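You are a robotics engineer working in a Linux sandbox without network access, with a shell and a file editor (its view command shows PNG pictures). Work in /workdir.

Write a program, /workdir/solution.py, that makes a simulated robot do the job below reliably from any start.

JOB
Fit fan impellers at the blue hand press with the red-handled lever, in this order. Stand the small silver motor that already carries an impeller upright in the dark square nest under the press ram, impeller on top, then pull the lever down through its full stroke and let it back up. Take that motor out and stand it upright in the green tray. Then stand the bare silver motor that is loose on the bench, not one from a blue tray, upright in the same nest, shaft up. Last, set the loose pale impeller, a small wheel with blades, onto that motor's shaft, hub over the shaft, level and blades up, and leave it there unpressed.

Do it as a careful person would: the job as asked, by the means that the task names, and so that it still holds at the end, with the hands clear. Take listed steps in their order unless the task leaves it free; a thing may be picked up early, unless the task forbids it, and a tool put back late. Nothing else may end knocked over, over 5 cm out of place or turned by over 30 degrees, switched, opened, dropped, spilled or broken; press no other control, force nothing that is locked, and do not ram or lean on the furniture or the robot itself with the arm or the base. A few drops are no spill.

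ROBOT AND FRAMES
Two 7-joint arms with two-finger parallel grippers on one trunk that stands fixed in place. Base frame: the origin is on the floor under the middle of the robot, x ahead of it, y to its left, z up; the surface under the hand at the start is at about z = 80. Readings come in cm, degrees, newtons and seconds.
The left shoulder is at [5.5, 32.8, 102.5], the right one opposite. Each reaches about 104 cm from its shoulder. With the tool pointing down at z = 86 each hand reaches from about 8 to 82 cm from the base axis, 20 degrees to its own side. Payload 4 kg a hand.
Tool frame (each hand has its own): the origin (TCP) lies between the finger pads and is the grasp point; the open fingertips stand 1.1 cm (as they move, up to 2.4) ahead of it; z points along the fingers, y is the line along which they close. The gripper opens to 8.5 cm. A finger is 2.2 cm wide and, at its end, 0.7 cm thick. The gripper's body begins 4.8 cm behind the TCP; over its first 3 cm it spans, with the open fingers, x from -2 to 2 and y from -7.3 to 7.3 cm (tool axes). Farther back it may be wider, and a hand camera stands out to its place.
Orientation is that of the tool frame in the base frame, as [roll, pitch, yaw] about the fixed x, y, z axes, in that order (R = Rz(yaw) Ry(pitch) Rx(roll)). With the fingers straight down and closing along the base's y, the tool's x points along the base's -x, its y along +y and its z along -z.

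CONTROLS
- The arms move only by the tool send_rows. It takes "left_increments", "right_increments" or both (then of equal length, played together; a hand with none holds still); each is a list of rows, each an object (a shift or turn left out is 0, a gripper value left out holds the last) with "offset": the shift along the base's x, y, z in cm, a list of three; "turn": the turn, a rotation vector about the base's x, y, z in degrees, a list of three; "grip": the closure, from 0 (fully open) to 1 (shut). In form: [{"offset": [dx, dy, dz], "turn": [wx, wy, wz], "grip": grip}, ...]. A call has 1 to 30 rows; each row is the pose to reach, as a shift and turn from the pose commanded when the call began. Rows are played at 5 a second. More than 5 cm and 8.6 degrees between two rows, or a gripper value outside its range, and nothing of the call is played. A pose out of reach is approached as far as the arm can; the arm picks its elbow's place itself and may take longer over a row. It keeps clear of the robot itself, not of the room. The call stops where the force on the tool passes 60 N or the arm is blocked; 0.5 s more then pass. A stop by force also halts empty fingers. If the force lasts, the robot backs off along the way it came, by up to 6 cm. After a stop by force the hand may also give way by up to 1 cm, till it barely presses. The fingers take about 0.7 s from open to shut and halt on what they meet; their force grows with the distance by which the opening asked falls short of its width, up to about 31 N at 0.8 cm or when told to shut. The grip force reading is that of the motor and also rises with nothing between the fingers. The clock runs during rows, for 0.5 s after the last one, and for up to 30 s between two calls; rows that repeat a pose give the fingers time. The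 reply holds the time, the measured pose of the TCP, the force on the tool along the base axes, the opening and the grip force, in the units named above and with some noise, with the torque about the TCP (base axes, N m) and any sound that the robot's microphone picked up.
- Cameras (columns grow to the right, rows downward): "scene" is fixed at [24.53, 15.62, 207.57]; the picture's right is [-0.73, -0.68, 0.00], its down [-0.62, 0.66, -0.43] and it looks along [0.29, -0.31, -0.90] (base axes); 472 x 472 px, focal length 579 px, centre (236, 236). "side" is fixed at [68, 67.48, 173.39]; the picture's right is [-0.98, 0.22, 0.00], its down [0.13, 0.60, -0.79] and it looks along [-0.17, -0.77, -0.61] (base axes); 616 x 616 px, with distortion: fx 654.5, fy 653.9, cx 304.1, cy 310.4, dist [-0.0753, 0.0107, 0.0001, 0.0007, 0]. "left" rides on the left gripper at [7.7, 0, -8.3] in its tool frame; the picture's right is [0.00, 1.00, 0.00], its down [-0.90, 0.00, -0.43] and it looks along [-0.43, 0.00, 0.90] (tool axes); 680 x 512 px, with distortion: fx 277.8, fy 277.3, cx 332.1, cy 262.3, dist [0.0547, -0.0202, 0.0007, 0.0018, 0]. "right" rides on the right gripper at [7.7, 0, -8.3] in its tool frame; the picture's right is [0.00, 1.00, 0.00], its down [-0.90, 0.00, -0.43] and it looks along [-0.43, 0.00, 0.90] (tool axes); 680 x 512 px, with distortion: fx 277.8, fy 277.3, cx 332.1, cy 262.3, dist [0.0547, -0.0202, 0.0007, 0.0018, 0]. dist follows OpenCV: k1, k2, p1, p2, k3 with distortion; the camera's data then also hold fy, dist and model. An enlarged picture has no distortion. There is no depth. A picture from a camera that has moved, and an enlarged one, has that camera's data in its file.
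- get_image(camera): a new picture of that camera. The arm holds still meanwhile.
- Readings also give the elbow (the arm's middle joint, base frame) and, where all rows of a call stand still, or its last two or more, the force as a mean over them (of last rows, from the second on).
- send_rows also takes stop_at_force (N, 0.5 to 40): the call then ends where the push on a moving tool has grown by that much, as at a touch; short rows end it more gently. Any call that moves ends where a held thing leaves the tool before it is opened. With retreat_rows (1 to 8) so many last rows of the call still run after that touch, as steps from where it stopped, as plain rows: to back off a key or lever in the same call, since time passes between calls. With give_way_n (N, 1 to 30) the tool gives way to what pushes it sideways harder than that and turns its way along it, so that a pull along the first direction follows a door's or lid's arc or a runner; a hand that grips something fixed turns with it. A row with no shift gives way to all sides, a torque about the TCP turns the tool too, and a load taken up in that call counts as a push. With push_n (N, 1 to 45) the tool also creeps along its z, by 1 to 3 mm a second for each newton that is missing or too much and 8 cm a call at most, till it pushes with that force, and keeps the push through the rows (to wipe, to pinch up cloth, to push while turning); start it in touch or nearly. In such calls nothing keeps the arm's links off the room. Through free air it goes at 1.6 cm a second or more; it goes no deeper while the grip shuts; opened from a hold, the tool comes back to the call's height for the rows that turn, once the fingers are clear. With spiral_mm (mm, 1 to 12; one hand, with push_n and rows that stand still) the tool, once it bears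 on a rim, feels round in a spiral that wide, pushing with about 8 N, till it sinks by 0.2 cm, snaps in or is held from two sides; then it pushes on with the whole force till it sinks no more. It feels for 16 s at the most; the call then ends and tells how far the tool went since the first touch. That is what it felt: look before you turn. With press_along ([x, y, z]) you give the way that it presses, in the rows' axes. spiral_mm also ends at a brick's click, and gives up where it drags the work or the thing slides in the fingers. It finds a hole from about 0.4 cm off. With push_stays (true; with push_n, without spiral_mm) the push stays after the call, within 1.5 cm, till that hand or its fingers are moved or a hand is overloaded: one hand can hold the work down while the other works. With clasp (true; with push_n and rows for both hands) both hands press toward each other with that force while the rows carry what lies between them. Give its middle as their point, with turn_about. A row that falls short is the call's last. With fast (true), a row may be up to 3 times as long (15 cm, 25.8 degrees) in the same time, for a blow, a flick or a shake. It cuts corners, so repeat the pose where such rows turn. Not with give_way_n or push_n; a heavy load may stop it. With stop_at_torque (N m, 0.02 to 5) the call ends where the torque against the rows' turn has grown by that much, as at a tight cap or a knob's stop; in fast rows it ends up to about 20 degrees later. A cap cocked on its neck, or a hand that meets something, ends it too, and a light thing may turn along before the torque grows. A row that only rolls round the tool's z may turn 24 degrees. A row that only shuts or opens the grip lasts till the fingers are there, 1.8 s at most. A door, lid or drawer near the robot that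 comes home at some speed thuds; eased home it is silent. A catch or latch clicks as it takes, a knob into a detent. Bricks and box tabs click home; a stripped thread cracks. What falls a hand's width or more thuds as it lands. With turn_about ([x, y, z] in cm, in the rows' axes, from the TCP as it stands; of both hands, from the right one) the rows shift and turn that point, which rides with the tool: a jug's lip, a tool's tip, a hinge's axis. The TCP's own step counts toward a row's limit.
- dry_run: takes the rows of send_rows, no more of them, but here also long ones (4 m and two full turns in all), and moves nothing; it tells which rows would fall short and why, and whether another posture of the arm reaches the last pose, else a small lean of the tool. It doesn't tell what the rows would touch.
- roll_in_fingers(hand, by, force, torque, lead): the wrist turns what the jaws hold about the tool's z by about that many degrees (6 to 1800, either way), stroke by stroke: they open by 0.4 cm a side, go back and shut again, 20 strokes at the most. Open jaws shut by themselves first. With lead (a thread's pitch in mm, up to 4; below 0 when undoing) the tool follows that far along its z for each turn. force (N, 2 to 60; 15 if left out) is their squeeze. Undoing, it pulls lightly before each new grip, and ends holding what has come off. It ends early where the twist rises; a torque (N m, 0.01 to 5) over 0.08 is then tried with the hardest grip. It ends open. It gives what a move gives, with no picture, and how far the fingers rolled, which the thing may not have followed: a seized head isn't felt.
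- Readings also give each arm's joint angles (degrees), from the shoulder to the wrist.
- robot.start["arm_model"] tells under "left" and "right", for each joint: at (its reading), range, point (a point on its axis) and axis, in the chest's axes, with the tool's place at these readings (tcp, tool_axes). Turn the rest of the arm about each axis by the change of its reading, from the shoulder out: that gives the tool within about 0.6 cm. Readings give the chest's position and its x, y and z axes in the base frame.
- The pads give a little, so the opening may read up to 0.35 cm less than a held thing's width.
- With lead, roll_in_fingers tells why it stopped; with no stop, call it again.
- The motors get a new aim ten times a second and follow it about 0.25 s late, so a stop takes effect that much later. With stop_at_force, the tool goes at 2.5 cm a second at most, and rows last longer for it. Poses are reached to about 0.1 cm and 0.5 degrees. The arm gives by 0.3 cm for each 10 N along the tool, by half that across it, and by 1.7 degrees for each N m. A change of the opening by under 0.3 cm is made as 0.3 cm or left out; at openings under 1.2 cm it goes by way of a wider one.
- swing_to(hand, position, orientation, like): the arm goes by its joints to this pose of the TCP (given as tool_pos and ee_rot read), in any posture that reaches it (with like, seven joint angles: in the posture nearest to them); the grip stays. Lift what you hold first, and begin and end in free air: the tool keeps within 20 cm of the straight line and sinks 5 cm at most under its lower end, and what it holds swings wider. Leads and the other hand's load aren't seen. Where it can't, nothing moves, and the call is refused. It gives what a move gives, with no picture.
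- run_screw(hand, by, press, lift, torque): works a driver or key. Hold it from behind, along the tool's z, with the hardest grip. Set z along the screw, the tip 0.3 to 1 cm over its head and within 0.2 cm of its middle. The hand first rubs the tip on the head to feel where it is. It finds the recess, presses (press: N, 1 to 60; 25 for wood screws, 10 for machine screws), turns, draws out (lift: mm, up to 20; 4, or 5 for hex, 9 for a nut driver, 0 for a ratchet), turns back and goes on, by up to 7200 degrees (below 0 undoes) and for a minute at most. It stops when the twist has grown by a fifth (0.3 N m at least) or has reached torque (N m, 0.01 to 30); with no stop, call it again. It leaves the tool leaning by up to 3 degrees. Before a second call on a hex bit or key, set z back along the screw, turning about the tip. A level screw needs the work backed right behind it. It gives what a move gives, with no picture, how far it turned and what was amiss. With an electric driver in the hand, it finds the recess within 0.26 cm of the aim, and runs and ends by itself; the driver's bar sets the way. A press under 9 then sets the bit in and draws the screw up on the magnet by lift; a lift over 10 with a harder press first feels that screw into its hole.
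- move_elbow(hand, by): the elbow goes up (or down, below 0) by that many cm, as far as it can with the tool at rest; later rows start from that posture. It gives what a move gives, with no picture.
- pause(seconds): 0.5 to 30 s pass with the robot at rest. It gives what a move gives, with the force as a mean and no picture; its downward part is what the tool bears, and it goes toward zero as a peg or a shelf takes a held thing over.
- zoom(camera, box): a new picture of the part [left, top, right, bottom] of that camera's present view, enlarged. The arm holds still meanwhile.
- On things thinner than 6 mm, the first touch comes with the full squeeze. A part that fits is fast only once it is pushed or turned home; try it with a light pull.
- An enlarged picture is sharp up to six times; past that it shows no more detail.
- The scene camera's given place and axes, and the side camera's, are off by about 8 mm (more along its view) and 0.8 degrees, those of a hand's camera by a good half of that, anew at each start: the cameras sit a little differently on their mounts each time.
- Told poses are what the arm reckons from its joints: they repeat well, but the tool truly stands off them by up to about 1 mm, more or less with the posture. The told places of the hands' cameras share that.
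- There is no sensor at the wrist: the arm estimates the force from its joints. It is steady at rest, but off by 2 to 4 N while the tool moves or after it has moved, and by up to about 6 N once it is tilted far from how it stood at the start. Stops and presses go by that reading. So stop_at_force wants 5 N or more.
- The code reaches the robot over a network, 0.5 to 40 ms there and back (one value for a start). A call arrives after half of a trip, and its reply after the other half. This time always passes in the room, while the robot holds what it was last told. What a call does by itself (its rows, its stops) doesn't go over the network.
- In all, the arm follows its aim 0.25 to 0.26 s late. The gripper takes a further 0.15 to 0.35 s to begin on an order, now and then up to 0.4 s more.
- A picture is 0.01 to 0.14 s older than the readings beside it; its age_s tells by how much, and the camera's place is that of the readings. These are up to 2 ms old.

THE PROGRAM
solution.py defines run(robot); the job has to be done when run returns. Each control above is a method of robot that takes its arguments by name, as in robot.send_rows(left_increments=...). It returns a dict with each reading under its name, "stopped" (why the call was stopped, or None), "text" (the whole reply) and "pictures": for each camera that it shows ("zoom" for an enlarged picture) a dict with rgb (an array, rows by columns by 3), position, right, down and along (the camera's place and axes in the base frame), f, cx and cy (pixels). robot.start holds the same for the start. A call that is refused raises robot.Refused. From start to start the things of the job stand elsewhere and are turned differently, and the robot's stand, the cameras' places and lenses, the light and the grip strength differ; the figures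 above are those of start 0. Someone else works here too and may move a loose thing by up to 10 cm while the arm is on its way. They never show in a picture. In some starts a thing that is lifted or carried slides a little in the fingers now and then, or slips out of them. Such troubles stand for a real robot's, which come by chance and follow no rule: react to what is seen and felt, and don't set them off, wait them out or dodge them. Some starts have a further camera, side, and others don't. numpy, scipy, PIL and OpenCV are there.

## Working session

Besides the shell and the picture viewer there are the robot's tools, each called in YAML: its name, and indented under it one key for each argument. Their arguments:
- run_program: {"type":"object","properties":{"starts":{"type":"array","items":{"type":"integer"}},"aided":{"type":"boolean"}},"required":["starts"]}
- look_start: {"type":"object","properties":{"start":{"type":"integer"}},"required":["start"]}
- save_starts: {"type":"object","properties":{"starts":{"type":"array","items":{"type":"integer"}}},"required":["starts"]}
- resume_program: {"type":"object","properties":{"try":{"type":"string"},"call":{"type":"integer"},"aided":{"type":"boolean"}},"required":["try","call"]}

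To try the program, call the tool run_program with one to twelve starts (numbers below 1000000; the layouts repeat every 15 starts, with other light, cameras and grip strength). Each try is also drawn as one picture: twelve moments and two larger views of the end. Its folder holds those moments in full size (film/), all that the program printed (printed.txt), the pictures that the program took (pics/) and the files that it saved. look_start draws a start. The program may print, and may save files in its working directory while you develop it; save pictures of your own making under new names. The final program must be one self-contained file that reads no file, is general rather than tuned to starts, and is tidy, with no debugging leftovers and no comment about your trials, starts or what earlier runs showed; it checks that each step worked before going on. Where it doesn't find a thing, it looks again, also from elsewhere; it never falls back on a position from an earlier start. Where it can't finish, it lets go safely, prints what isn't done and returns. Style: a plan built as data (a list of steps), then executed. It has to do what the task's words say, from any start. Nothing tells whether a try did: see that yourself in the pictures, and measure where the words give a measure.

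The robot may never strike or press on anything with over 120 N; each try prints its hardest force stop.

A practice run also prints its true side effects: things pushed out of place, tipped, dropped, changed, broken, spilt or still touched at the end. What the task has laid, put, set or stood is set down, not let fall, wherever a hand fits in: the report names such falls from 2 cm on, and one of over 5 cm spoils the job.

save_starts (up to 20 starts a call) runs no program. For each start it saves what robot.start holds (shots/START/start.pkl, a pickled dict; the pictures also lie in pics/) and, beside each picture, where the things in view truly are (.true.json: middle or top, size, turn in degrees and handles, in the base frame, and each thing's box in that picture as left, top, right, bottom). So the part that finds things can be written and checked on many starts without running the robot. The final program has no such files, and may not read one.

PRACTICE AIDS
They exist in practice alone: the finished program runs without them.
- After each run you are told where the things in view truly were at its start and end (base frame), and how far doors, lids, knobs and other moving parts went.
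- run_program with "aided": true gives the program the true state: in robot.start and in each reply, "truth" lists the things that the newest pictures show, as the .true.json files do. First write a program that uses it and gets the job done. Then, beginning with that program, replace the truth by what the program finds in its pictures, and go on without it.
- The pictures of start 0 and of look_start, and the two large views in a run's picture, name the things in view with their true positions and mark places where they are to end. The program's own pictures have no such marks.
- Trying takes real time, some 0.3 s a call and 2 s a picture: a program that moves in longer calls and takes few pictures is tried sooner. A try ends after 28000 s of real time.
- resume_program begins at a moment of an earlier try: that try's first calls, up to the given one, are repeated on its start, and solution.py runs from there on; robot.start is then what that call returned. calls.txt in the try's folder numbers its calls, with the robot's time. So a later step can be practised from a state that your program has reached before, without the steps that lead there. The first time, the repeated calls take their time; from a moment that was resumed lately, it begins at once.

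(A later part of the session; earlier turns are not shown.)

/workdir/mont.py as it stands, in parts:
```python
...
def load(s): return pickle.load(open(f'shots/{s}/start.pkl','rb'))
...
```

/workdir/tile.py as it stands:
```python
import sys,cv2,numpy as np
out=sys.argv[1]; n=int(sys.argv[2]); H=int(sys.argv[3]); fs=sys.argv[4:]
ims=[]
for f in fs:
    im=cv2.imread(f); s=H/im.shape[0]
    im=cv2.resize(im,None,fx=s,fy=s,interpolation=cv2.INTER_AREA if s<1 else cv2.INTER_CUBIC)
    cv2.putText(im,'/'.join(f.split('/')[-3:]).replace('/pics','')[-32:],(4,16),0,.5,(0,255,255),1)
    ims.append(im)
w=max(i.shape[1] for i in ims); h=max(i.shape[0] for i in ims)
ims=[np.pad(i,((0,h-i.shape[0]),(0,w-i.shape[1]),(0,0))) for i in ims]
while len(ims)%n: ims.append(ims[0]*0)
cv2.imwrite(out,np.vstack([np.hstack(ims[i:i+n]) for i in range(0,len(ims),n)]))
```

View /workdir/v/t.png

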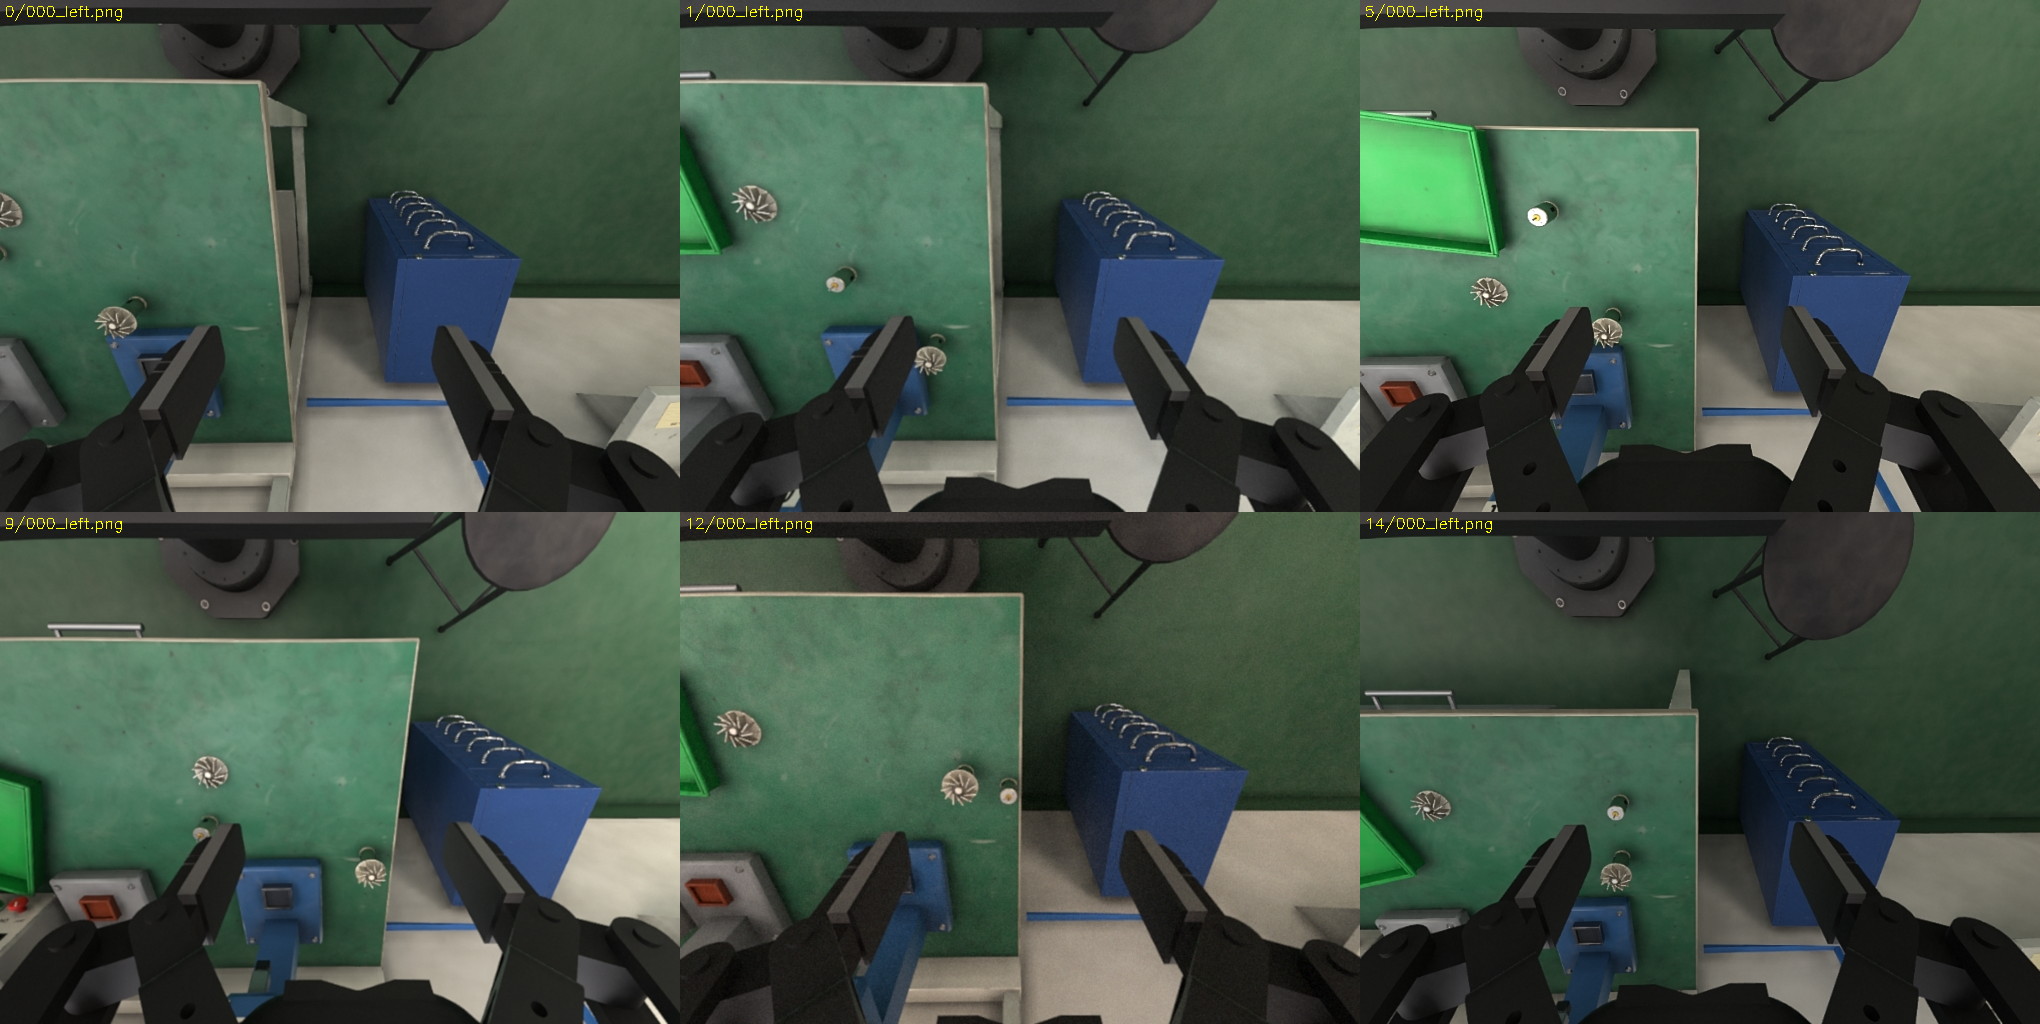

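```bash
cd /workdir; for r in 006_start0 009_start0 010_start0 011_start0 012_start0 013_start1 014_start1 015_start1 016_start0; do echo $r $(ls runs/$r/pics | grep png | grep -v ^000 | tr '\n' ' '); done; cat dev/e6.py dev/e7.py
```

```text
006_start0 039_left.png 042_left.png 046_left.png 047_side.png 048_zoom.png 052_side.png 053_zoom.png 055_left.png 056_left.png 057_zoom.png
009_start0 059_zoom.png 066_left.png 070_left.png 071_side.png 072_zoom.png 075_scene.png 078_scene.png 081_left.png 085_scene.png 088_scene.png 091_scene.png 094_scene.png 097_left.png 100_scene.png 103_scene.png 104_side.png 105_zoom.png 108_scene.png 111_scene.png 114_left.png 118_scene.png 121_scene.png 124_left.png
010_start0 139_left.png 142_left.png 151_left.png 163_left.png 167_left.png 168_zoom.png 171_left.png 172_left.png 173_zoom.png 176_left.png 177_left.png 178_zoom.png
011_start0 167_left.png 172_left.png 174_left.png 176_left.png 181_left.png 185_left.png 187_left.png 189_left.png 194_left.png 198_left.png 200_left.png 203_left.png 207_left.png 211_left.png 213_left.png 216_left.png 220_left.png 224_left.png 226_left.png 228_left.png 233_left.png 237_left.png 239_left.png 241_left.png 246_left.png 250_left.png 252_left.png 254_left.png 259_left.png 263_left.png 265_left.png 267_left.png 271_left.png 276_left.png 278_left.png 280_left.png
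012_start0 168_left.png 172_left.png 175_left.png 178_left.png 182_left.png 187_left.png 189_left.png 192_left.png 196_left.png 201_left.png 203_left.png 206_left.png 210_left.png 215_left.png 217_left.png 220_left.png 222_left.png 226_left.png 229_left.png 232_left.png 234_left.png 238_left.png 240_left.png 244_left.png 248_left.png 252_left.png 254_left.png 257_left.png 262_left.png 266_left.png 268_left.png 271_left.png
013_start1 018_left.png 027_left.png 028_left.png 029_zoom.png 031_left.png 032_side.png 033_zoom.png 037_left.png 038_side.png 039_zoom.png 044_left.png 049_left.png 054_left.png 059_left.png 064_left.png 069_left.png 074_left.png 079_left.png 080_side.png 081_zoom.png 089_left.png 090_left.png 091_zoom.png 092_side.png 093_zoom.png
014_start1 018_left.png 030_left.png 031_left.png 032_zoom.png 034_left.png 035_side.png 036_zoom.png 040_left.png 041_side.png 042_zoom.png 046_left.png 051_left.png 056_left.png 060_left.png 065_left.png 070_left.png 074_left.png 079_left.png 080_side.png 081_zoom.png 088_left.png 089_left.png 090_zoom.png 091_side.png 092_zoom.png
015_start1 043_left.png 047_left.png 048_side.png 049_zoom.png 050_left.png 051_zoom.png 055_left.png 060_left.png 064_left.png 069_left.png 070_side.png 071_zoom.png
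016_start0 013_left.png 015_left.png 018_left.png 020_left.png 022_left.png 028_left.png 034_left.png 036_left.png 038_left.png 041_left.png 043_left.png 049_left.png 055_left.png 057_left.png 059_left.png 061_left.png 064_left.png 070_left.png 076_left.png 078_left.png 080_left.png 082_left.png 085_left.png 090_left.png 096_left.png 099_left.png 101_left.png 103_left.png 105_left.png
def run(robot):
    st={'o':robot.start}; T=truth(robot.start)
    L,Rr=Arm(robot,'left',st),Arm(robot,'right',st)
    KL,KR=Kin(robot.start,'left'),Kin(robot.start,'right')
    def tr(n='unchecked impeller'):
        return truth(robot.get_image(camera='left')).get(n,{})
    Rr.go([30,-58,118],tool_R(135,0))
    p,R=np.array([48,0,105.]),tool_R(-35,65)
    q=KL.ik(p,R,[44,30,2,106,-47,-56,13]); q0=L.q
    for k in range(1,5):
        qq=q0+(q-q0)*k/4; a,b,_,_=KL.fk(qq); L.swing(a,b,qq)
    N=np.array(T['arbor press nest_top']['top']); B=np.array(T['untested small motor']['centre']); B[2]=80
    yaw=-40; R=tool_R(yaw,65); g=-1.0*hd(yaw)+2.8*UP
    L.go(B+g+8*UP,R,grip=.35); L.go(B+g,step=1.5); L.grip(1); L.show('grip'); L.go(B+g+5*UP,step=1)
    yaw=-15; R=tool_R(yaw,65); g=-1.0*hd(yaw)+2.8*UP
    L.go(N+g+1.2*UP,R,step=1); L.go(N+g-.3*UP,step=.15,stop_at_force=5); L.grip(.4); L.go(N+g-12*hd(yaw)+4*UP); print(tr('untested small motor'))
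    C=np.array(T['unchecked impeller']['centre']); C[2]=80; yaw=-85; R=tool_R(yaw,65); g=-.6*hd(yaw)+2.05*UP
    L.go([52,-3,92],R)
    L.go(C+g+8*UP,R,grip=.15); L.go(C+g,step=1.5); L.grip(1); L.show('grip'); L.go(C+g+3*UP,step=1)
    yaw=-15; R=tool_R(yaw,65); g=-.6*hd(yaw)+2.05*UP
    L.go([52,-3,85],step=1.5)
    L.go(N+g-10*hd(yaw)+0*UP,R,step=1.5); L.go(N+g-6*hd(yaw)+5.8*UP,step=1); L.show(); print(tr())
    zoom_at(robot,'left',N+5*UP-3*hd(yaw),6)
    L.go(N+g+5.8*UP,step=1); L.show(); print(tr()); zoom_at(robot,'side',N+5*UP,5)
    for dx,dy in [(0,0),(.1,0),(.2,0),(.3,0),(.5,0),(0,.15),(0,-.15),(-.15,0),(0,0)]:
        d=np.array([dx,dy,0])
        L.go(N+g+5.8*UP+d,step=.5); L.go(N+g+3.8*UP+d,step=.1,stop_at_force=5)
        T=truth(robot.get_image(camera='left')); print(dx,dy,np.round(L.p-N-g,2),L.o['left_force'],[(T[k]['centre'],T[k]['tilt']) for k in('unchecked impeller','untested small motor') if k in T])
        if dx==dy==0: zoom_at(robot,'side',N+5*UP,5)
        last=L.p; L.go(N+g+5.8*UP+d,step=.5)
    L.go(last,step=.2); L.grip(.2); L.go(N+g-8*hd(yaw)+6*UP,step=1); st['o']=robot.pause(seconds=2); print(tr()); zoom_at(robot,'left',N+5*UP,5); zoom_at(robot,'side',N+5*UP,5)
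def run(robot):
    st={'o':robot.pause(seconds=.5)}
    L=Arm(robot,'left',st); L.show()
    def tr():
        T=truth(robot.get_image(camera='left')); return [(T[k]['centre'],T[k]['tilt']) for k in('unchecked impeller','untested small motor') if k in T]
    N=np.array([68,8,83.8]); yaw=-15; R=tool_R(yaw,65); g=-.6*hd(yaw)+2.05*UP
    for dx in [0,.08,.13,.18,.25,.32,.4,.5,.7]:
        d=np.array([dx,0,0])
        L.go(N+g+5.8*UP+d,R,step=.5); L.go(N+g+4.8*UP+d,step=.1,stop_at_force=5); a=tr(); p=L.p
        L.grip(.25); st['o']=robot.pause(seconds=5); b=tr(); print(dx,np.round(p-N-g,2),a,b)
        if dx==0: zoom_at(robot,'side',N+5*UP,5); zoom_at(robot,'left',N+5*UP,4)
        if b[0][1]>3: zoom_at(robot,'side',N+5*UP,6); break
        L.grip(1)
```

```bash
cd /workdir; python3 tile.py v/t.png 3 512 runs/014_start1/pics/{018_left,030_left,031_left,032_zoom,034_left,089_left,090_zoom,042_zoom}.png runs/010_start0/pics/168_zoom.png
```

```text
(no output)
```

View /workdir/v/t.png

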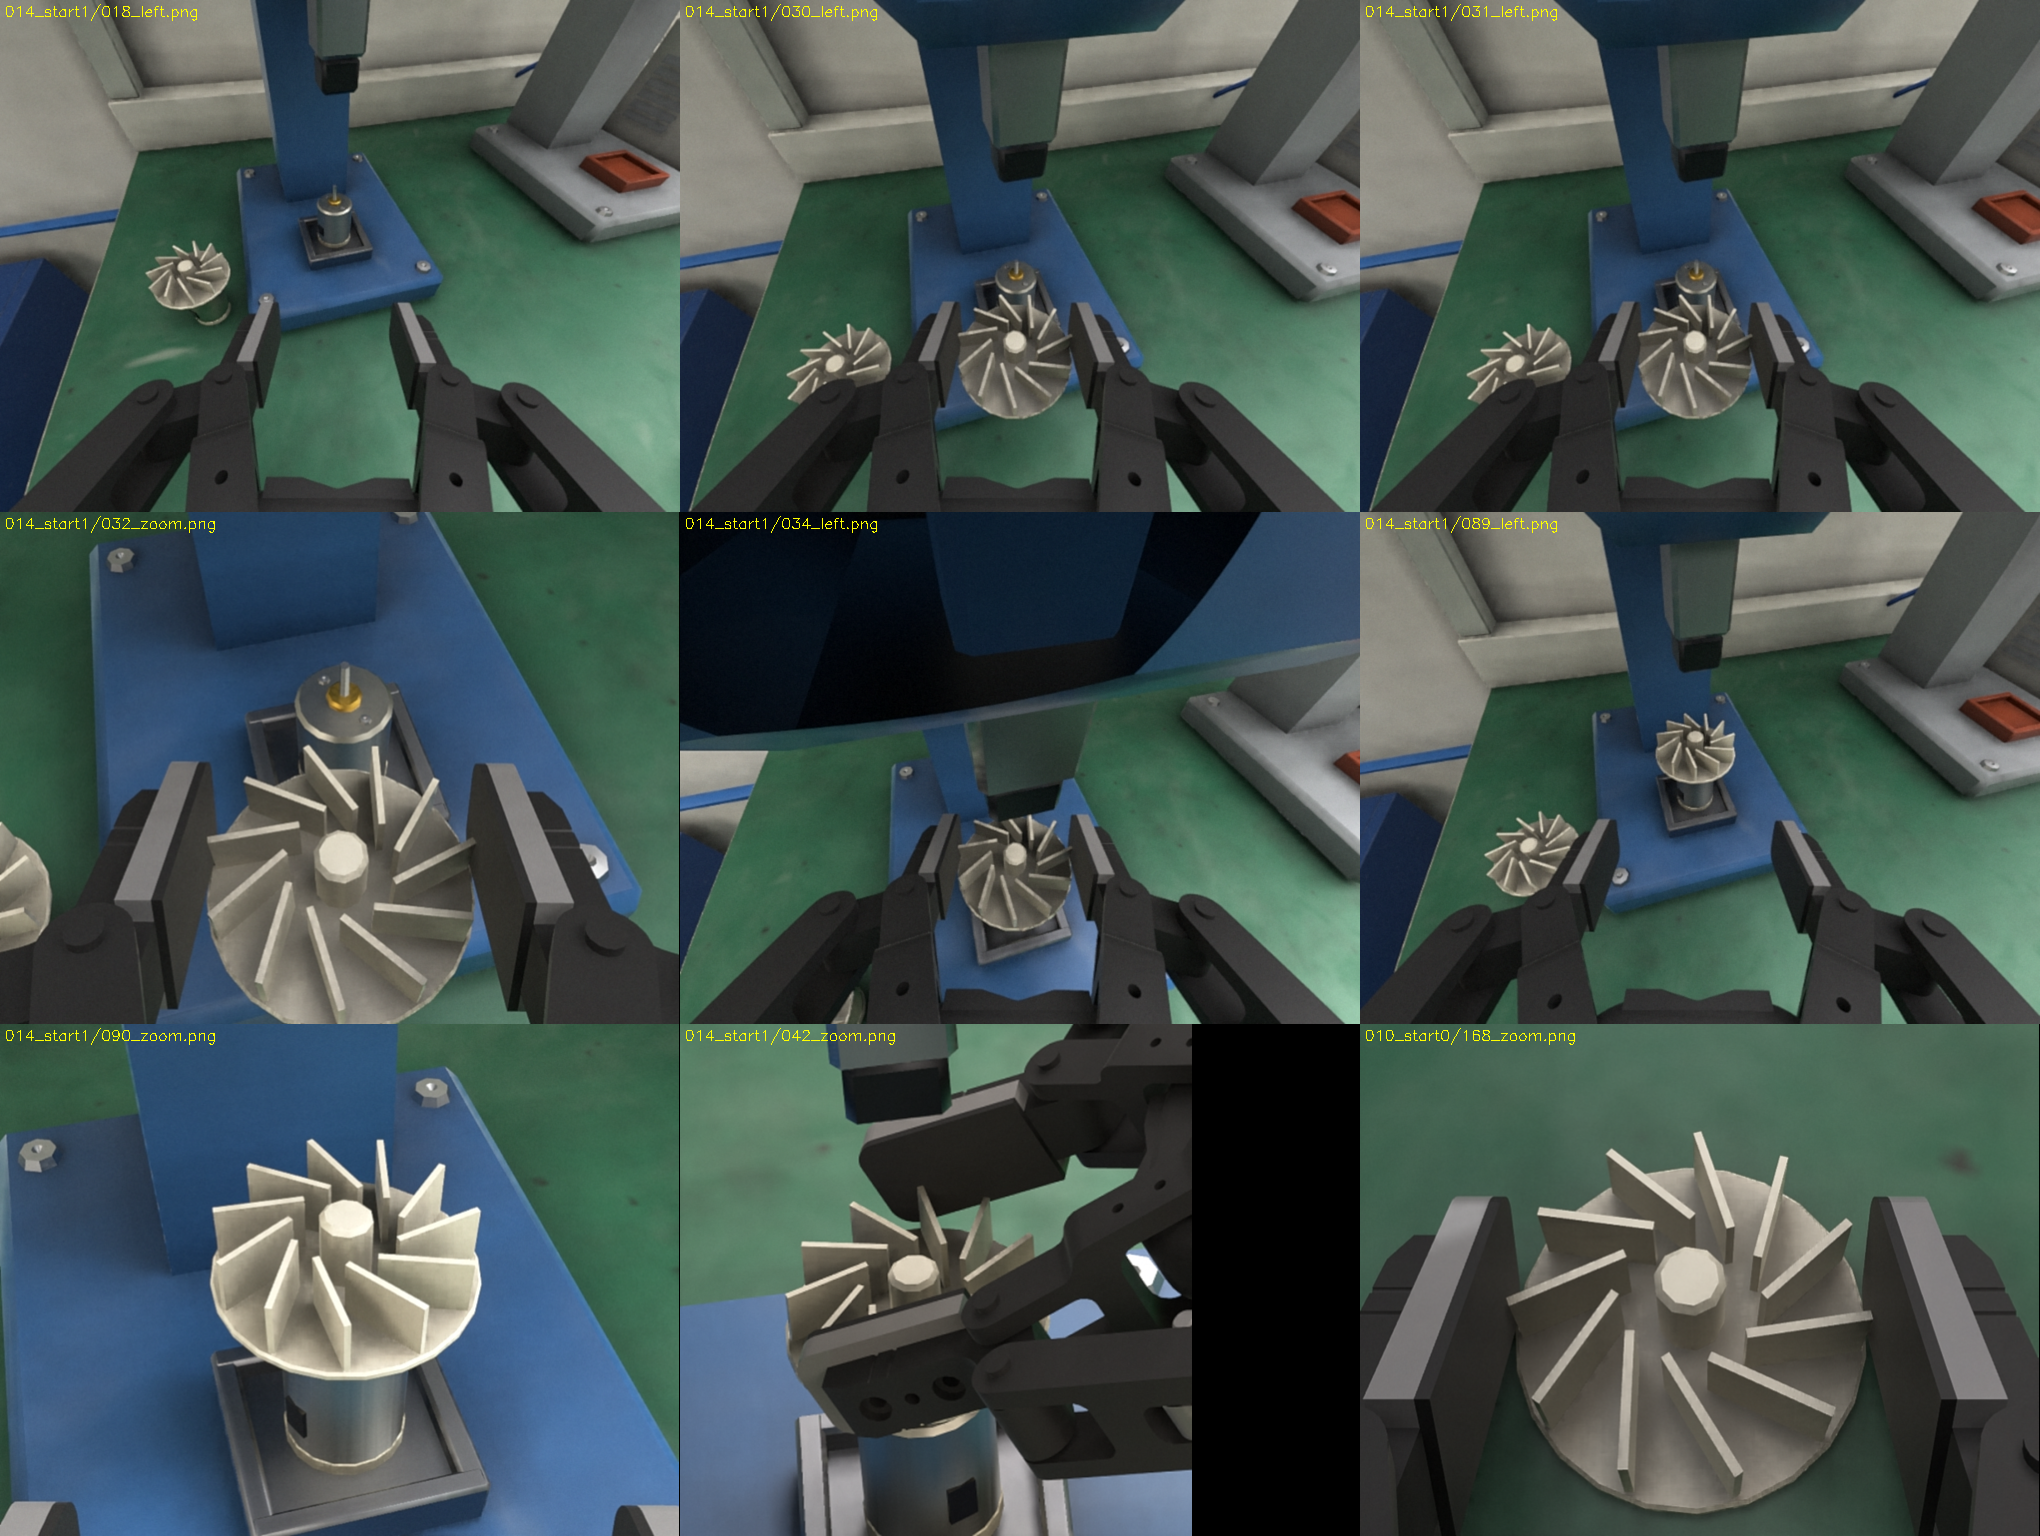

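```bash
cd /workdir; python3 - <<'E'
import pickle,numpy as np,json
d=pickle.load(open('shots/0/start.pkl','rb'))
m=d['arm_model']['left']
for k,v in m.items(): print(k,np.round(np.array(v),2).tolist() if not isinstance(v,str) else v)
for s in range(15):
    d=pickle.load(open(f'shots/{s}/start.pkl','rb'))
    print(s,d['left_joint angles'],d['left_tool_pos'],d['chest position'],d['left_grip_width'],{k:round(float(v['f'])) for k,v in d['pictures'].items()})
print(d['text'][-900:])
E
cat runs/014_start1/pics/031_left.json; echo; cat runs/014_start1/pics/032_zoom.json; ls runs/016_start0; tail -5 runs/016_start0/printed.txt; head -20 runs/016_start0/calls.txt
```

```text
at [-106.38, -14.72, -83.15, 89.86, -14.6, 91.85, -157.06]
range [[-175.0, 175.0], [-126.0, 126.0], [-175.0, 175.0], [2.0, 145.0], [-175.0, 175.0], [-117.0, 117.0], [-175.0, 175.0]]
point [[6.0, 33.0, -12.84], [5.48, 32.85, 0.0], [6.38, 27.54, 20.35], [8.13, 21.85, 40.54], [27.56, 29.41, 41.05], [37.31, 33.53, 41.4], [37.32, 33.52, 24.66]]
axis [[0.0, 0.0, -1.0], [-0.96, -0.28, 0.0], [0.07, -0.24, 0.97], [-0.39, 0.89, 0.25], [0.92, 0.39, 0.03], [-0.39, 0.92, 0.0], [0.0, 0.0, -1.0]]
{"position": [57.47, 10.91, 102.09], "right": [-0.2558, -0.9667, -0.0014], "down": [-0.745, 0.198, -0.637], "along": [0.6161, -0.1618, -0.7708], "f": 277.8, "cx": 332.1, "cy": 262.3, "fy": 277.3, "dist": [0.0547, -0.0202, 0.0007, 0.0018, 0], "model": "radial", "age_s": 0.106}
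{"position": [57.47, 10.9, 102.09], "right": [-0.2558, -0.9667, -0.0014], "down": [-0.745, 0.198, -0.637], "along": [0.6161, -0.1618, -0.7708], "f": 660.5, "cx": 335.4, "cy": 157.1, "age_s": 0.116}calls.txt
film
film.png
pics
printed.txt
solution.py
    ~~~~~~^^^^^^^^^^^^^^^^^^^^^^^^^^^^^^^^^^^^^^^^^^^^^^^^^^^^^^^^^^^^^^^^^^^^^^^^^^
  File "solution.py", line 55, in path
    if 'out of reach' in s.o['text']: s.show(); raise RuntimeError('short')
                                                ^^^^^^^^^^^^^^^^^^^^^^^^^^^
RuntimeError: short
1 2.5 s send_rows
2 5.3 s swing_to
3 8.1 s swing_to
4 11.0 s swing_to
5 13.8 s swing_to
6 15.3 s send_rows
7 16.6 s send_rows
8 18.0 s send_rows
9 19.3 s send_rows
10 19.3 s get_image
11 20.3 s send_rows
12 20.3 s get_image
13 22.2 s send_rows
14 22.2 s get_image
15 24.1 s send_rows
16 24.1 s get_image
17 25.1 s send_rows
18 25.1 s get_image
19 26.3 s send_rows
20 27.6 s send_rowsTraceback (most recent call last):
    return bound(*args, **kwds)
numpy._core._exceptions._UFuncOutputCastingError: Cannot cast ufunc 'multiply' output from dtype('float64') to dtype('bool') with casting rule 'same_kind'

During handling of the above exception, another exception occurred:

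Traceback (most recent call last):
  File "<stdin>", line 4, in <module>
numpy._core._exceptions._UFuncOutputCastingError: Cannot cast ufunc 'multiply' output from dtype('float64') to dtype('bool') with casting rule 'same_kind'
```

```bash
cd /workdir; python3 - <<'E'
import pickle,numpy as np,json
d=pickle.load(open('shots/0/start.pkl','rb'))
m=d['arm_model']['left']
for k,v in m.items(): print(k,v if k not in('at','range','point','axis') else '')
for s in range(15):
    d=pickle.load(open(f'shots/{s}/start.pkl','rb'))
    print(s,d['left_joint angles'],d['left_tool_pos'],d['chest position'],d['left_grip_width'],{k:round(float(v['f'])) for k,v in d['pictures'].items()})
print(d['text'][-900:])
print({k:(v if k!='rgb' else v.dtype) for k,v in d['pictures']['left'].items()})
E
```

```text
at 
range 
point 
axis 
slides [False, False, False, False, False, False, False]
tcp [37.33, 33.53, 10.45]
tool_axes [[-1.0, -0.0005, -0.0003], [-0.0005, 1.0, 0.0004], [0.0003, 0.0004, -1.0]]
0 [-106.4, -14.7, -83.1, 89.9, -14.6, 91.8, -157.1] [37.33, 33.52, 112.94] [0.01, -0.0, 102.48] 8.53 {'scene': 579, 'right': 278, 'left': 278, 'side': 654}
1 [-109.5, -21.6, -76.6, 89.8, -21.2, 94.9, -148.0] [37.41, 33.54, 112.97] [-0.02, 0.02, 102.49] 8.51 {'scene': 504, 'right': 278, 'left': 278, 'side': 584}
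2 [-106.4, -14.6, -83.3, 89.9, -14.6, 91.7, -157.0] [37.36, 33.48, 112.87] [-0.0, -0.0, 102.5] 8.52 {'scene': 523, 'right': 278, 'left': 278, 'side': 637}
3 [-109.1, -20.8, -77.5, 89.8, -20.2, 94.5, -149.3] [37.36, 33.61, 112.92] [0.01, 0.01, 102.47] 8.53 {'scene': 468, 'right': 278, 'left': 278, 'side': 619}
4 [104.2, -27.6, 70.1, 92.9, 26.0, 96.6, 146.7] [37.31, 33.59, 112.94] [-0.01, -0.0, 102.46] 8.52 {'scene': 502, 'right': 278, 'left': 278, 'side': 551}
5 [-106.2, -13.6, -84.5, 89.9, -13.5, 91.3, -158.5] [37.39, 33.61, 112.9] [-0.01, 0.0, 102.48] 8.51 {'scene': 410, 'right': 278, 'left': 278, 'side': 598}
6 [-109.1, -20.7, -77.6, 89.9, -20.1, 94.4, -149.4] [37.36, 33.55, 112.9] [0.01, 0.0, 102.48] 8.51 {'scene': 472, 'right': 278, 'left': 278, 'side': 650}
7 [-106.2, -13.5, -84.5, 89.9, -13.5, 91.3, -158.6] [37.39, 33.55, 112.9] [0.01, 0.0, 102.46] 8.51 {'scene': 512, 'right': 278, 'left': 278, 'side': 728}
8 [-109.1, -20.7, -77.6, 89.9, -20.2, 94.5, -149.3] [37.36, 33.59, 112.92] [-0.02, -0.01, 102.49] 8.51 {'scene': 503, 'right': 278, 'left': 278, 'side': 760}
9 [-107.6, -17.4, -80.6, 89.8, -17.2, 93.0, -153.5] [37.35, 33.56, 112.95] [0.01, -0.0, 102.48] 8.52 {'scene': 491, 'right': 278, 'left': 278, 'side': 716}
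10 [-109.1, -20.7, -77.6, 89.9, -20.2, 94.5, -149.3] [37.34, 33.5, 112.91] [-0.01, 0.01, 102.49] 8.52 {'scene': 503, 'right': 278, 'left': 278, 'side': 760}
11 [-106.2, -13.5, -84.6, 89.8, -13.5, 91.4, -158.5] [37.37, 33.52, 112.96] [-0.0, -0.01, 102.48] 8.53 {'scene': 471, 'right': 278, 'left': 278, 'side': 760}
12 [-108.6, -19.6, -78.6, 89.9, -19.3, 93.9, -150.7] [37.38, 33.52, 112.92] [0.0, -0.01, 102.49] 8.51 {'scene': 511, 'right': 278, 'left': 278, 'side': 660}
13 [-108.4, -19.2, -78.8, 89.7, -18.9, 93.8, -151.1] [37.41, 33.56, 112.98] [0.01, -0.0, 102.47] 8.52 {'scene': 523, 'right': 278, 'left': 278, 'side': 599}
14 [-109.5, -21.7, -76.6, 89.9, -21.2, 95.0, -148.0] [37.36, 33.51, 112.95] [-0.01, 0.02, 102.47] 8.52 {'scene': 436, 'right': 278, 'left': 278, 'side': 562}
time: 0.0
left_tool_pos: [37.36, 33.51, 112.95]
left_ee_rot: [-180.0, 0.0, 179.9]
left_force: [0.0, 0.0, 0.0]
left_ft_torque: [0.0, 0.0, 0.0]
left_grip_width: 8.52
left_gripper_force: 0.1
left_joint angles: [-109.5, -21.7, -76.6, 89.9, -21.2, 95.0, -148.0]
left_elbow: [10.39, 17.49, 141.41]
right_tool_pos: [37.31, -33.51, 112.86]
right_ee_rot: [179.8, -0.1, 180.0]
right_force: [0.0, 0.0, 0.0]
right_ft_torque: [0.0, 0.0, 0.0]
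right_grip_width: 8.52
right_gripper_force: 0.1
right_joint angles: [-70.3, 25.3, -101.7, 89.9, 24.7, 95.1, 149.8]
right_elbow: [10.71, -49.9, 140.81]
chest position: [-0.01, 0.02, 102.47]
chest axes: [[1.0, 0.0, 0.0], [0.0, 1.0, 0.0], [0.0, 0.0, 1.0]]
{'position': array([ 29.57,  33.53, 121.16]), 'right': array([0.0016, 1.    , 0.0011]), 'down': array([ 0.9022, -0.0019,  0.4312]), 'along': array([ 4.312e-01,  2.000e-04, -9.022e-01]), 'f': 277.8, 'cx': 332.1, 'cy': 262.3, 'fy': 277.3, 'dist': array([ 0.0547, -0.0202,  0.0007,  0.0018,  0.    ]), 'model': 'radial', 'age_s': 0.04, 'rgb': dtype('uint8')}
```

```bash
mkdir -p /workdir/src; cd /workdir; cat > src/p0_head.py <<'E'
"""Fit fan impellers at the hand press.

The left arm does the work with its fingers nearly level, so that the hand fits under the press
head; the right arm stands aside. Things are found by colour and then measured by fitting their
edges. Lengths are in cm, angles in degrees and forces in N, all in the base frame.
"""
from dataclasses import dataclass

import cv2
import numpy as np
from scipy import ndimage, optimize
from scipy.spatial.transform import Rotation

UP = np.array([0.0, 0.0, 1.0])


class Trouble(Exception):
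    """Something did not go as planned; the step may be tried again after a new look."""


def unit(vector):
    return vector / np.linalg.norm(vector, axis=-1, keepdims=True)


def turn(vector):
    """Rotation matrix of a rotation vector."""
    return Rotation.from_rotvec(vector, degrees=True).as_matrix()


def turn_between(first, second):
    """Rotation vector that takes the first set of axes to the second."""
    return Rotation.from_matrix(second @ first.T).as_rotvec(degrees=True)


def heading(yaw):
    return np.array([np.cos(np.radians(yaw)), np.sin(np.radians(yaw)), 0.0])


def tool_axes(yaw, tilt):
    """Fingers raised by tilt from straight down toward the heading, with the camera on top."""
    sin, cos = np.sin(np.radians(tilt)), np.cos(np.radians(tilt))
    x, z = cos * heading(yaw) + sin * UP, sin * heading(yaw) - cos * UP
    return np.column_stack([x, np.cross(z, x), z])


def spaced(low, high, step):
    """Even steps of at most that size, both ends included."""
    return np.linspace(low, high, int(np.ceil(abs(high - low) / step - 1e-9)) + 1)


def grid(*axes):
    """Every combination of the values, one to a row."""
    return np.stack(np.meshgrid(*axes, indexing="ij"), -1).reshape(-1, len(axes)).astype(float)


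def ring(radius, height, count):
    angle = np.linspace(0, 2 * np.pi, count, endpoint=False)
    return np.column_stack([radius * np.cos(angle), radius * np.sin(angle), np.full(count, height)])


E
cat > src/p1_arm.py <<'E'
# ---------------------------------------------------------------------------------------- the arm

FULL_OPENING = 8.5
UPPER_ARM, FOREARM, WRIST_TO_TCP = 42.1, 31.4, 31.0


class Arm:
    """One arm: moves that are checked against the readings, and its kinematics."""

    def __init__(self, robot, side):
        self.robot, self.side, self.reply = robot, side, robot.start
        model = robot.start["arm_model"][side]
        chest, origin = np.array(robot.start["chest axes"]).T, np.array(robot.start["chest position"])
        self.model_angles, self.limits = np.array(model["at"]), np.array(model["range"])
        self.model_points = np.array(model["point"]) @ chest.T + origin
        self.model_axes = unit(np.array(model["axis"]) @ chest.T)
        self.model_tool = chest @ model["tcp"] + origin, chest @ np.array(model["tool_axes"]).T
        self.shoulder = self.model_points[1]

    def reading(self, name):
        return np.array(self.reply[f"{self.side}_{name}"], float)

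    @property
    def position(self):
        return self.reading("tool_pos")

    @property
    def axes(self):
        return Rotation.from_euler("xyz", self.reading("ee_rot"), degrees=True).as_matrix()

    @property
    def yaw(self):
        closing = self.axes[:, 1]
        return np.degrees(np.arctan2(closing[0], -closing[1]))

    @property
    def opening(self):
        return float(self.reading("grip_width"))

    def forward(self, angles):
        """Position and axes of the tool at these joint angles."""
        axes, shift = np.eye(3), np.zeros(3)
        for point, axis, angle in zip(self.model_points, self.model_axes, angles - self.model_angles):
            joint = turn(axis * angle)
            shift, axes = shift + axes @ (point - joint @ point), axes @ joint
        return axes @ self.model_tool[0] + shift, axes @ self.model_tool[1]

    def posture(self, position, axes, bend=-60):
        """Joint angles for a pose, with the elbow on top and the wrist bent to the given side."""
        def error(angles):
            reached, reached_axes = self.forward(angles)
            return np.r_[reached - position, 0.5 * turn_between(reached_axes, axes), 0.1 * angles[2]]

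        wrist = position - WRIST_TO_TCP * axes[:, 2] - self.shoulder
        guess = [-np.degrees(np.arctan2(wrist[1], wrist[0])), 40, 0, 100, 0, bend, 0]
        result = optimize.least_squares(error, guess, bounds=(self.limits[:, 0] + 4, self.limits[:, 1] - 4))
        if result.cost > 0.01:
            raise Trouble("no posture reaches the pose")
        return result.x

    def slack(self, wrists):
        """By how much these wrist places stay inside the arm's comfortable reach."""
        span = np.linalg.norm(wrists - self.shoulder, axis=-1)
        return np.minimum.reduce([span - 27.5, 70.5 - span, wrists[..., 0] - 19])

    def swing(self, angles):
        """Go along the straight line in joint space, in hops short enough to be predictable."""
        start = self.reading("joint angles")
        for part in spaced(0, 1, 36 / max(np.abs(angles - start).max(), 36))[1:]:
            like = start + part * (angles - start)
            position, axes = self.forward(like)
            orientation = Rotation.from_matrix(axes).as_euler("xyz", degrees=True)
            self.reply = self.robot.swing_to(hand=self.side, position=position.tolist(),
                                             orientation=orientation.tolist(), like=like.tolist())
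            if self.reply["stopped"]:
                raise Trouble(f"the {self.side} arm was stopped: {self.reply['stopped']}")

    def raise_elbow(self):
        """Bring the elbow back toward the top of its circle, where all joints have room."""
        line = self.position - WRIST_TO_TCP * self.axes[:, 2] - self.shoulder
        span = np.linalg.norm(line)
        along = (UPPER_ARM ** 2 - FOREARM ** 2 + span ** 2) / (2 * span)
        radius = np.sqrt(max(UPPER_ARM ** 2 - along ** 2, 0))
        top = self.shoulder[2] + (along * line[2] + radius * np.hypot(*line[:2])) / span
        sunk = top - self.reading("elbow")[2]
        if sunk > 4:
            self.reply = self.robot.move_elbow(hand=self.side, by=float(sunk - 0.5))

    def send(self, poses, origin=None, **options):
        """One call of rows; origin is the commanded pose, where a load bends the arm off it."""
        position, axes = origin or (self.position, self.axes)
        rows = [{"offset": (p - position).tolist(), "turn": turn_between(axes, a).tolist()} for p, a in poses]
        self.reply = self.robot.send_rows(**{f"{self.side}_increments": rows}, **options)
        return self.reply["stopped"]

    def follow(self, waypoints, step):
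        """Go through the waypoints in free air, at most step cm to a row."""
        poses = [(self.position, self.axes)]
        for position, axes in waypoints:
            last, last_axes = poses[-1]
            rotation = turn_between(last_axes, axes)
            rows = max(np.linalg.norm(position - last) / step, np.linalg.norm(rotation) / min(3 * step, 7), 1)
            poses += [(last + t * (position - last), turn(t * rotation) @ last_axes)
                      for t in spaced(0, 1, 1 / rows)[1:]]
        for first in range(1, len(poses), 30):
            if first > 1:
                self.raise_elbow()
            part = poses[first:first + 30]
            if self.send(part):
                raise Trouble(f"the arm was stopped: {self.reply['stopped']}")
            if np.linalg.norm(self.position - part[-1][0]) > 0.7:
                raise Trouble("the arm fell short of its aim")

    def shift(self, offset, step=2.0):
        self.follow([(self.position + offset, self.axes)], step)

    def lower_to_touch(self, depth):
        """Sink slowly until the held thing bears on something; tells whether it did."""
        rows = [(self.position - d * UP, self.axes) for d in spaced(0, depth, max(0.1, depth / 29))[1:]]
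        return bool(self.send(rows, stop_at_force=5))

    def set_opening(self, width):
        rows = [{"grip": float(np.clip(1 - width / FULL_OPENING, 0, 1))}]
        self.reply = self.robot.send_rows(**{f"{self.side}_increments": rows})


E
cat > dev/t_arm.py <<'E'
import pickle,sys
exec(open('src/p0_head.py').read()+open('src/p1_arm.py').read())
class R: pass
for tgt,yaw in [((45,0,105),-40),((42,-5,108),-50),((46,5,112),-35),((40,-8,110),-45)]:
  print(tgt,yaw)
  for s in [0,1,4,5,14]:
    r=R(); r.start=pickle.load(open(f'shots/{s}/start.pkl','rb'))
    a=Arm(r,'left'); q0=a.reading('joint angles'); q=a.posture(np.array(tgt,float),tool_axes(yaw,65))
    P=np.array([a.forward(q0+t*(q-q0))[0] for t in np.linspace(0,1,30)])
    print(s,np.round(q).astype(int),'min',P.min(0).round(),'max',P.max(0).round(),'z at xmax',P[P[:,0].argmax()].round())
for s in range(15):
    r=R(); r.start=pickle.load(open(f'shots/{s}/start.pkl','rb'))
    a=Arm(r,'right'); print(s,a.reading('joint angles'),a.model_axes[0],a.reading('elbow'))
E
python3 dev/t_arm.py
```

```text
(45, 0, 105) -40
0 [ 40   8   0 139   0 -31   0] min [ 37.   0. 105.] max [ 52.  34. 113.] z at xmax [ 52.  17. 107.]
1 [ 40   8   0 139   0 -31   0] min [ 37.   0. 105.] max [ 52.  34. 113.] z at xmax [ 52.  18. 108.]
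4 [ 40   8   0 139   0 -31   0] min [ 37.  -0. 105.] max [ 45.  34. 113.] z at xmax [ 45.   0. 105.]
5 [ 40   8   0 139   0 -31   0] min [ 37.  -0. 105.] max [ 52.  34. 113.] z at xmax [ 52.  16. 107.]
14 [ 40   8   0 139   0 -31   0] min [ 37.  -0. 105.] max [ 52.  34. 113.] z at xmax [ 52.  18. 108.]
(42, -5, 108) -50
0 [ 42   5   0 133  18 -24 -13] min [ 37.  -5. 108.] max [ 52.  34. 113.] z at xmax [ 52.  17. 110.]
1 [ 42   5   0 133  18 -24 -13] min [ 37.  -5. 108.] max [ 53.  34. 113.] z at xmax [ 53.  17. 111.]
4 [ 42   5   0 133  18 -24 -13] min [ 37.  -5. 108.] max [ 46.  34. 114.] z at xmax [ 46.   8. 113.]
5 [ 42   5   0 133  18 -24 -13] min [ 37.  -5. 108.] max [ 52.  34. 113.] z at xmax [ 52.  17. 109.]
14 [ 42   5   0 133  18 -24 -13] min [ 37.  -5. 108.] max [ 52.  34. 113.] z at xmax [ 52.  17. 111.]
(46, 5, 112) -35
0 [ 35  -6   0 133   2 -13  -1] min [ 37.   5. 111.] max [ 50.  34. 113.] z at xmax [ 50.  17. 111.]
1 [ 35  -5   0 133   2 -13  -1] min [ 37.   5. 112.] max [ 50.  34. 113.] z at xmax [ 50.  17. 113.]
4 [ 35  -6   0 133   2 -13  -1] min [ 37.   5. 112.] max [ 46.  34. 114.] z at xmax [ 46.   5. 112.]
5 [ 35  -6   0 133   2 -13  -1] min [ 37.   5. 111.] max [ 50.  34. 113.] z at xmax [ 50.  17. 111.]
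14 [ 35  -5   0 133   2 -13  -1] min [ 37.   5. 112.] max [ 50.  34. 113.] z at xmax [ 50.  17. 113.]
(40, -8, 110) -45
0 [ 56   3   0 130 -30 -20  24] min [ 37.  -8. 110.] max [ 48.  34. 113.] z at xmax [ 48.  10. 113.]
1 [ 56   3   0 130 -30 -20  24] min [ 37.  -8. 110.] max [ 49.  34. 115.] z at xmax [ 49.  11. 114.]
4 [ 56   3   0 130 -30 -20  24] min [ 37.  -9. 110.] max [ 40.  34. 114.] z at xmax [ 40.  -8. 110.]
5 [ 56   3   0 130 -30 -20  24] min [ 37.  -8. 110.] max [ 48.  34. 113.] z at xmax [ 48.  11. 112.]
14 [ 56   3   0 130 -30 -20  24] min [ 37.  -8. 110.] max [ 48.  34. 115.] z at xmax [ 48.  11. 114.]
0 [-107.8  -17.9  -80.    89.9  -17.8   93.2 -152.7] [0. 0. 1.] [  9.11 -19.81 142.3 ]
1 [-107.9  -17.9  -80.    89.9  -17.8   93.2 -152.7] [0. 0. 1.] [  9.09 -19.81 142.3 ]
2 [-107.8  -17.9  -80.    89.9  -17.8   93.2 -152.7] [0. 0. 1.] [  9.09 -19.8  142.3 ]
3 [104.8 -28.3  69.8  92.9  26.5  96.9 146.3] [0. 0. 1.] [ 11.91 -51.51 139.79]
4 [104.2 -27.6  70.1  92.8  26.1  96.4 146.7] [0. 0. 1.] [ 11.61 -51.1  140.  ]
5 [104.3 -27.7  70.1  92.9  26.1  96.5 146.7] [0. 0. 1.] [ 11.59 -51.2  140.  ]
6 [104.6 -28.   70.   92.8  26.3  96.7 146.2] [0. 0. 1.] [ 11.82 -51.32 139.91]
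7 [104.3 -27.7  70.1  92.9  26.1  96.5 146.7] [0. 0. 1.] [ 11.6  -51.21 139.99]
8 [104.5 -28.1  69.8  92.9  26.4  96.8 146.2] [0. 0. 1.] [ 11.8  -51.4  139.91]
9 [ -70.5   25.2 -101.7   89.9   24.8   95.   149.9] [0. 0. 1.] [ 10.61 -49.79 140.81]
10 [104.6 -28.1  69.9  92.8  26.4  96.7 146.3] [0. 0. 1.] [ 11.81 -51.39 139.91]
11 [104.2 -27.6  70.2  92.8  26.1  96.4 146.6] [0. 0. 1.] [ 11.6  -51.11 140.  ]
12 [104.3 -27.7  70.1  92.9  26.1  96.5 146.7] [0. 0. 1.] [ 11.6 -51.2 140. ]
13 [-107.8  -18.   -80.1   89.8  -17.8   93.1 -152.7] [0. 0. 1.] [  9.08 -19.71 142.31]
14 [ -70.3   25.3 -101.7   89.9   24.7   95.1  149.8] [0. 0. 1.] [ 10.71 -49.9  140.81]
```

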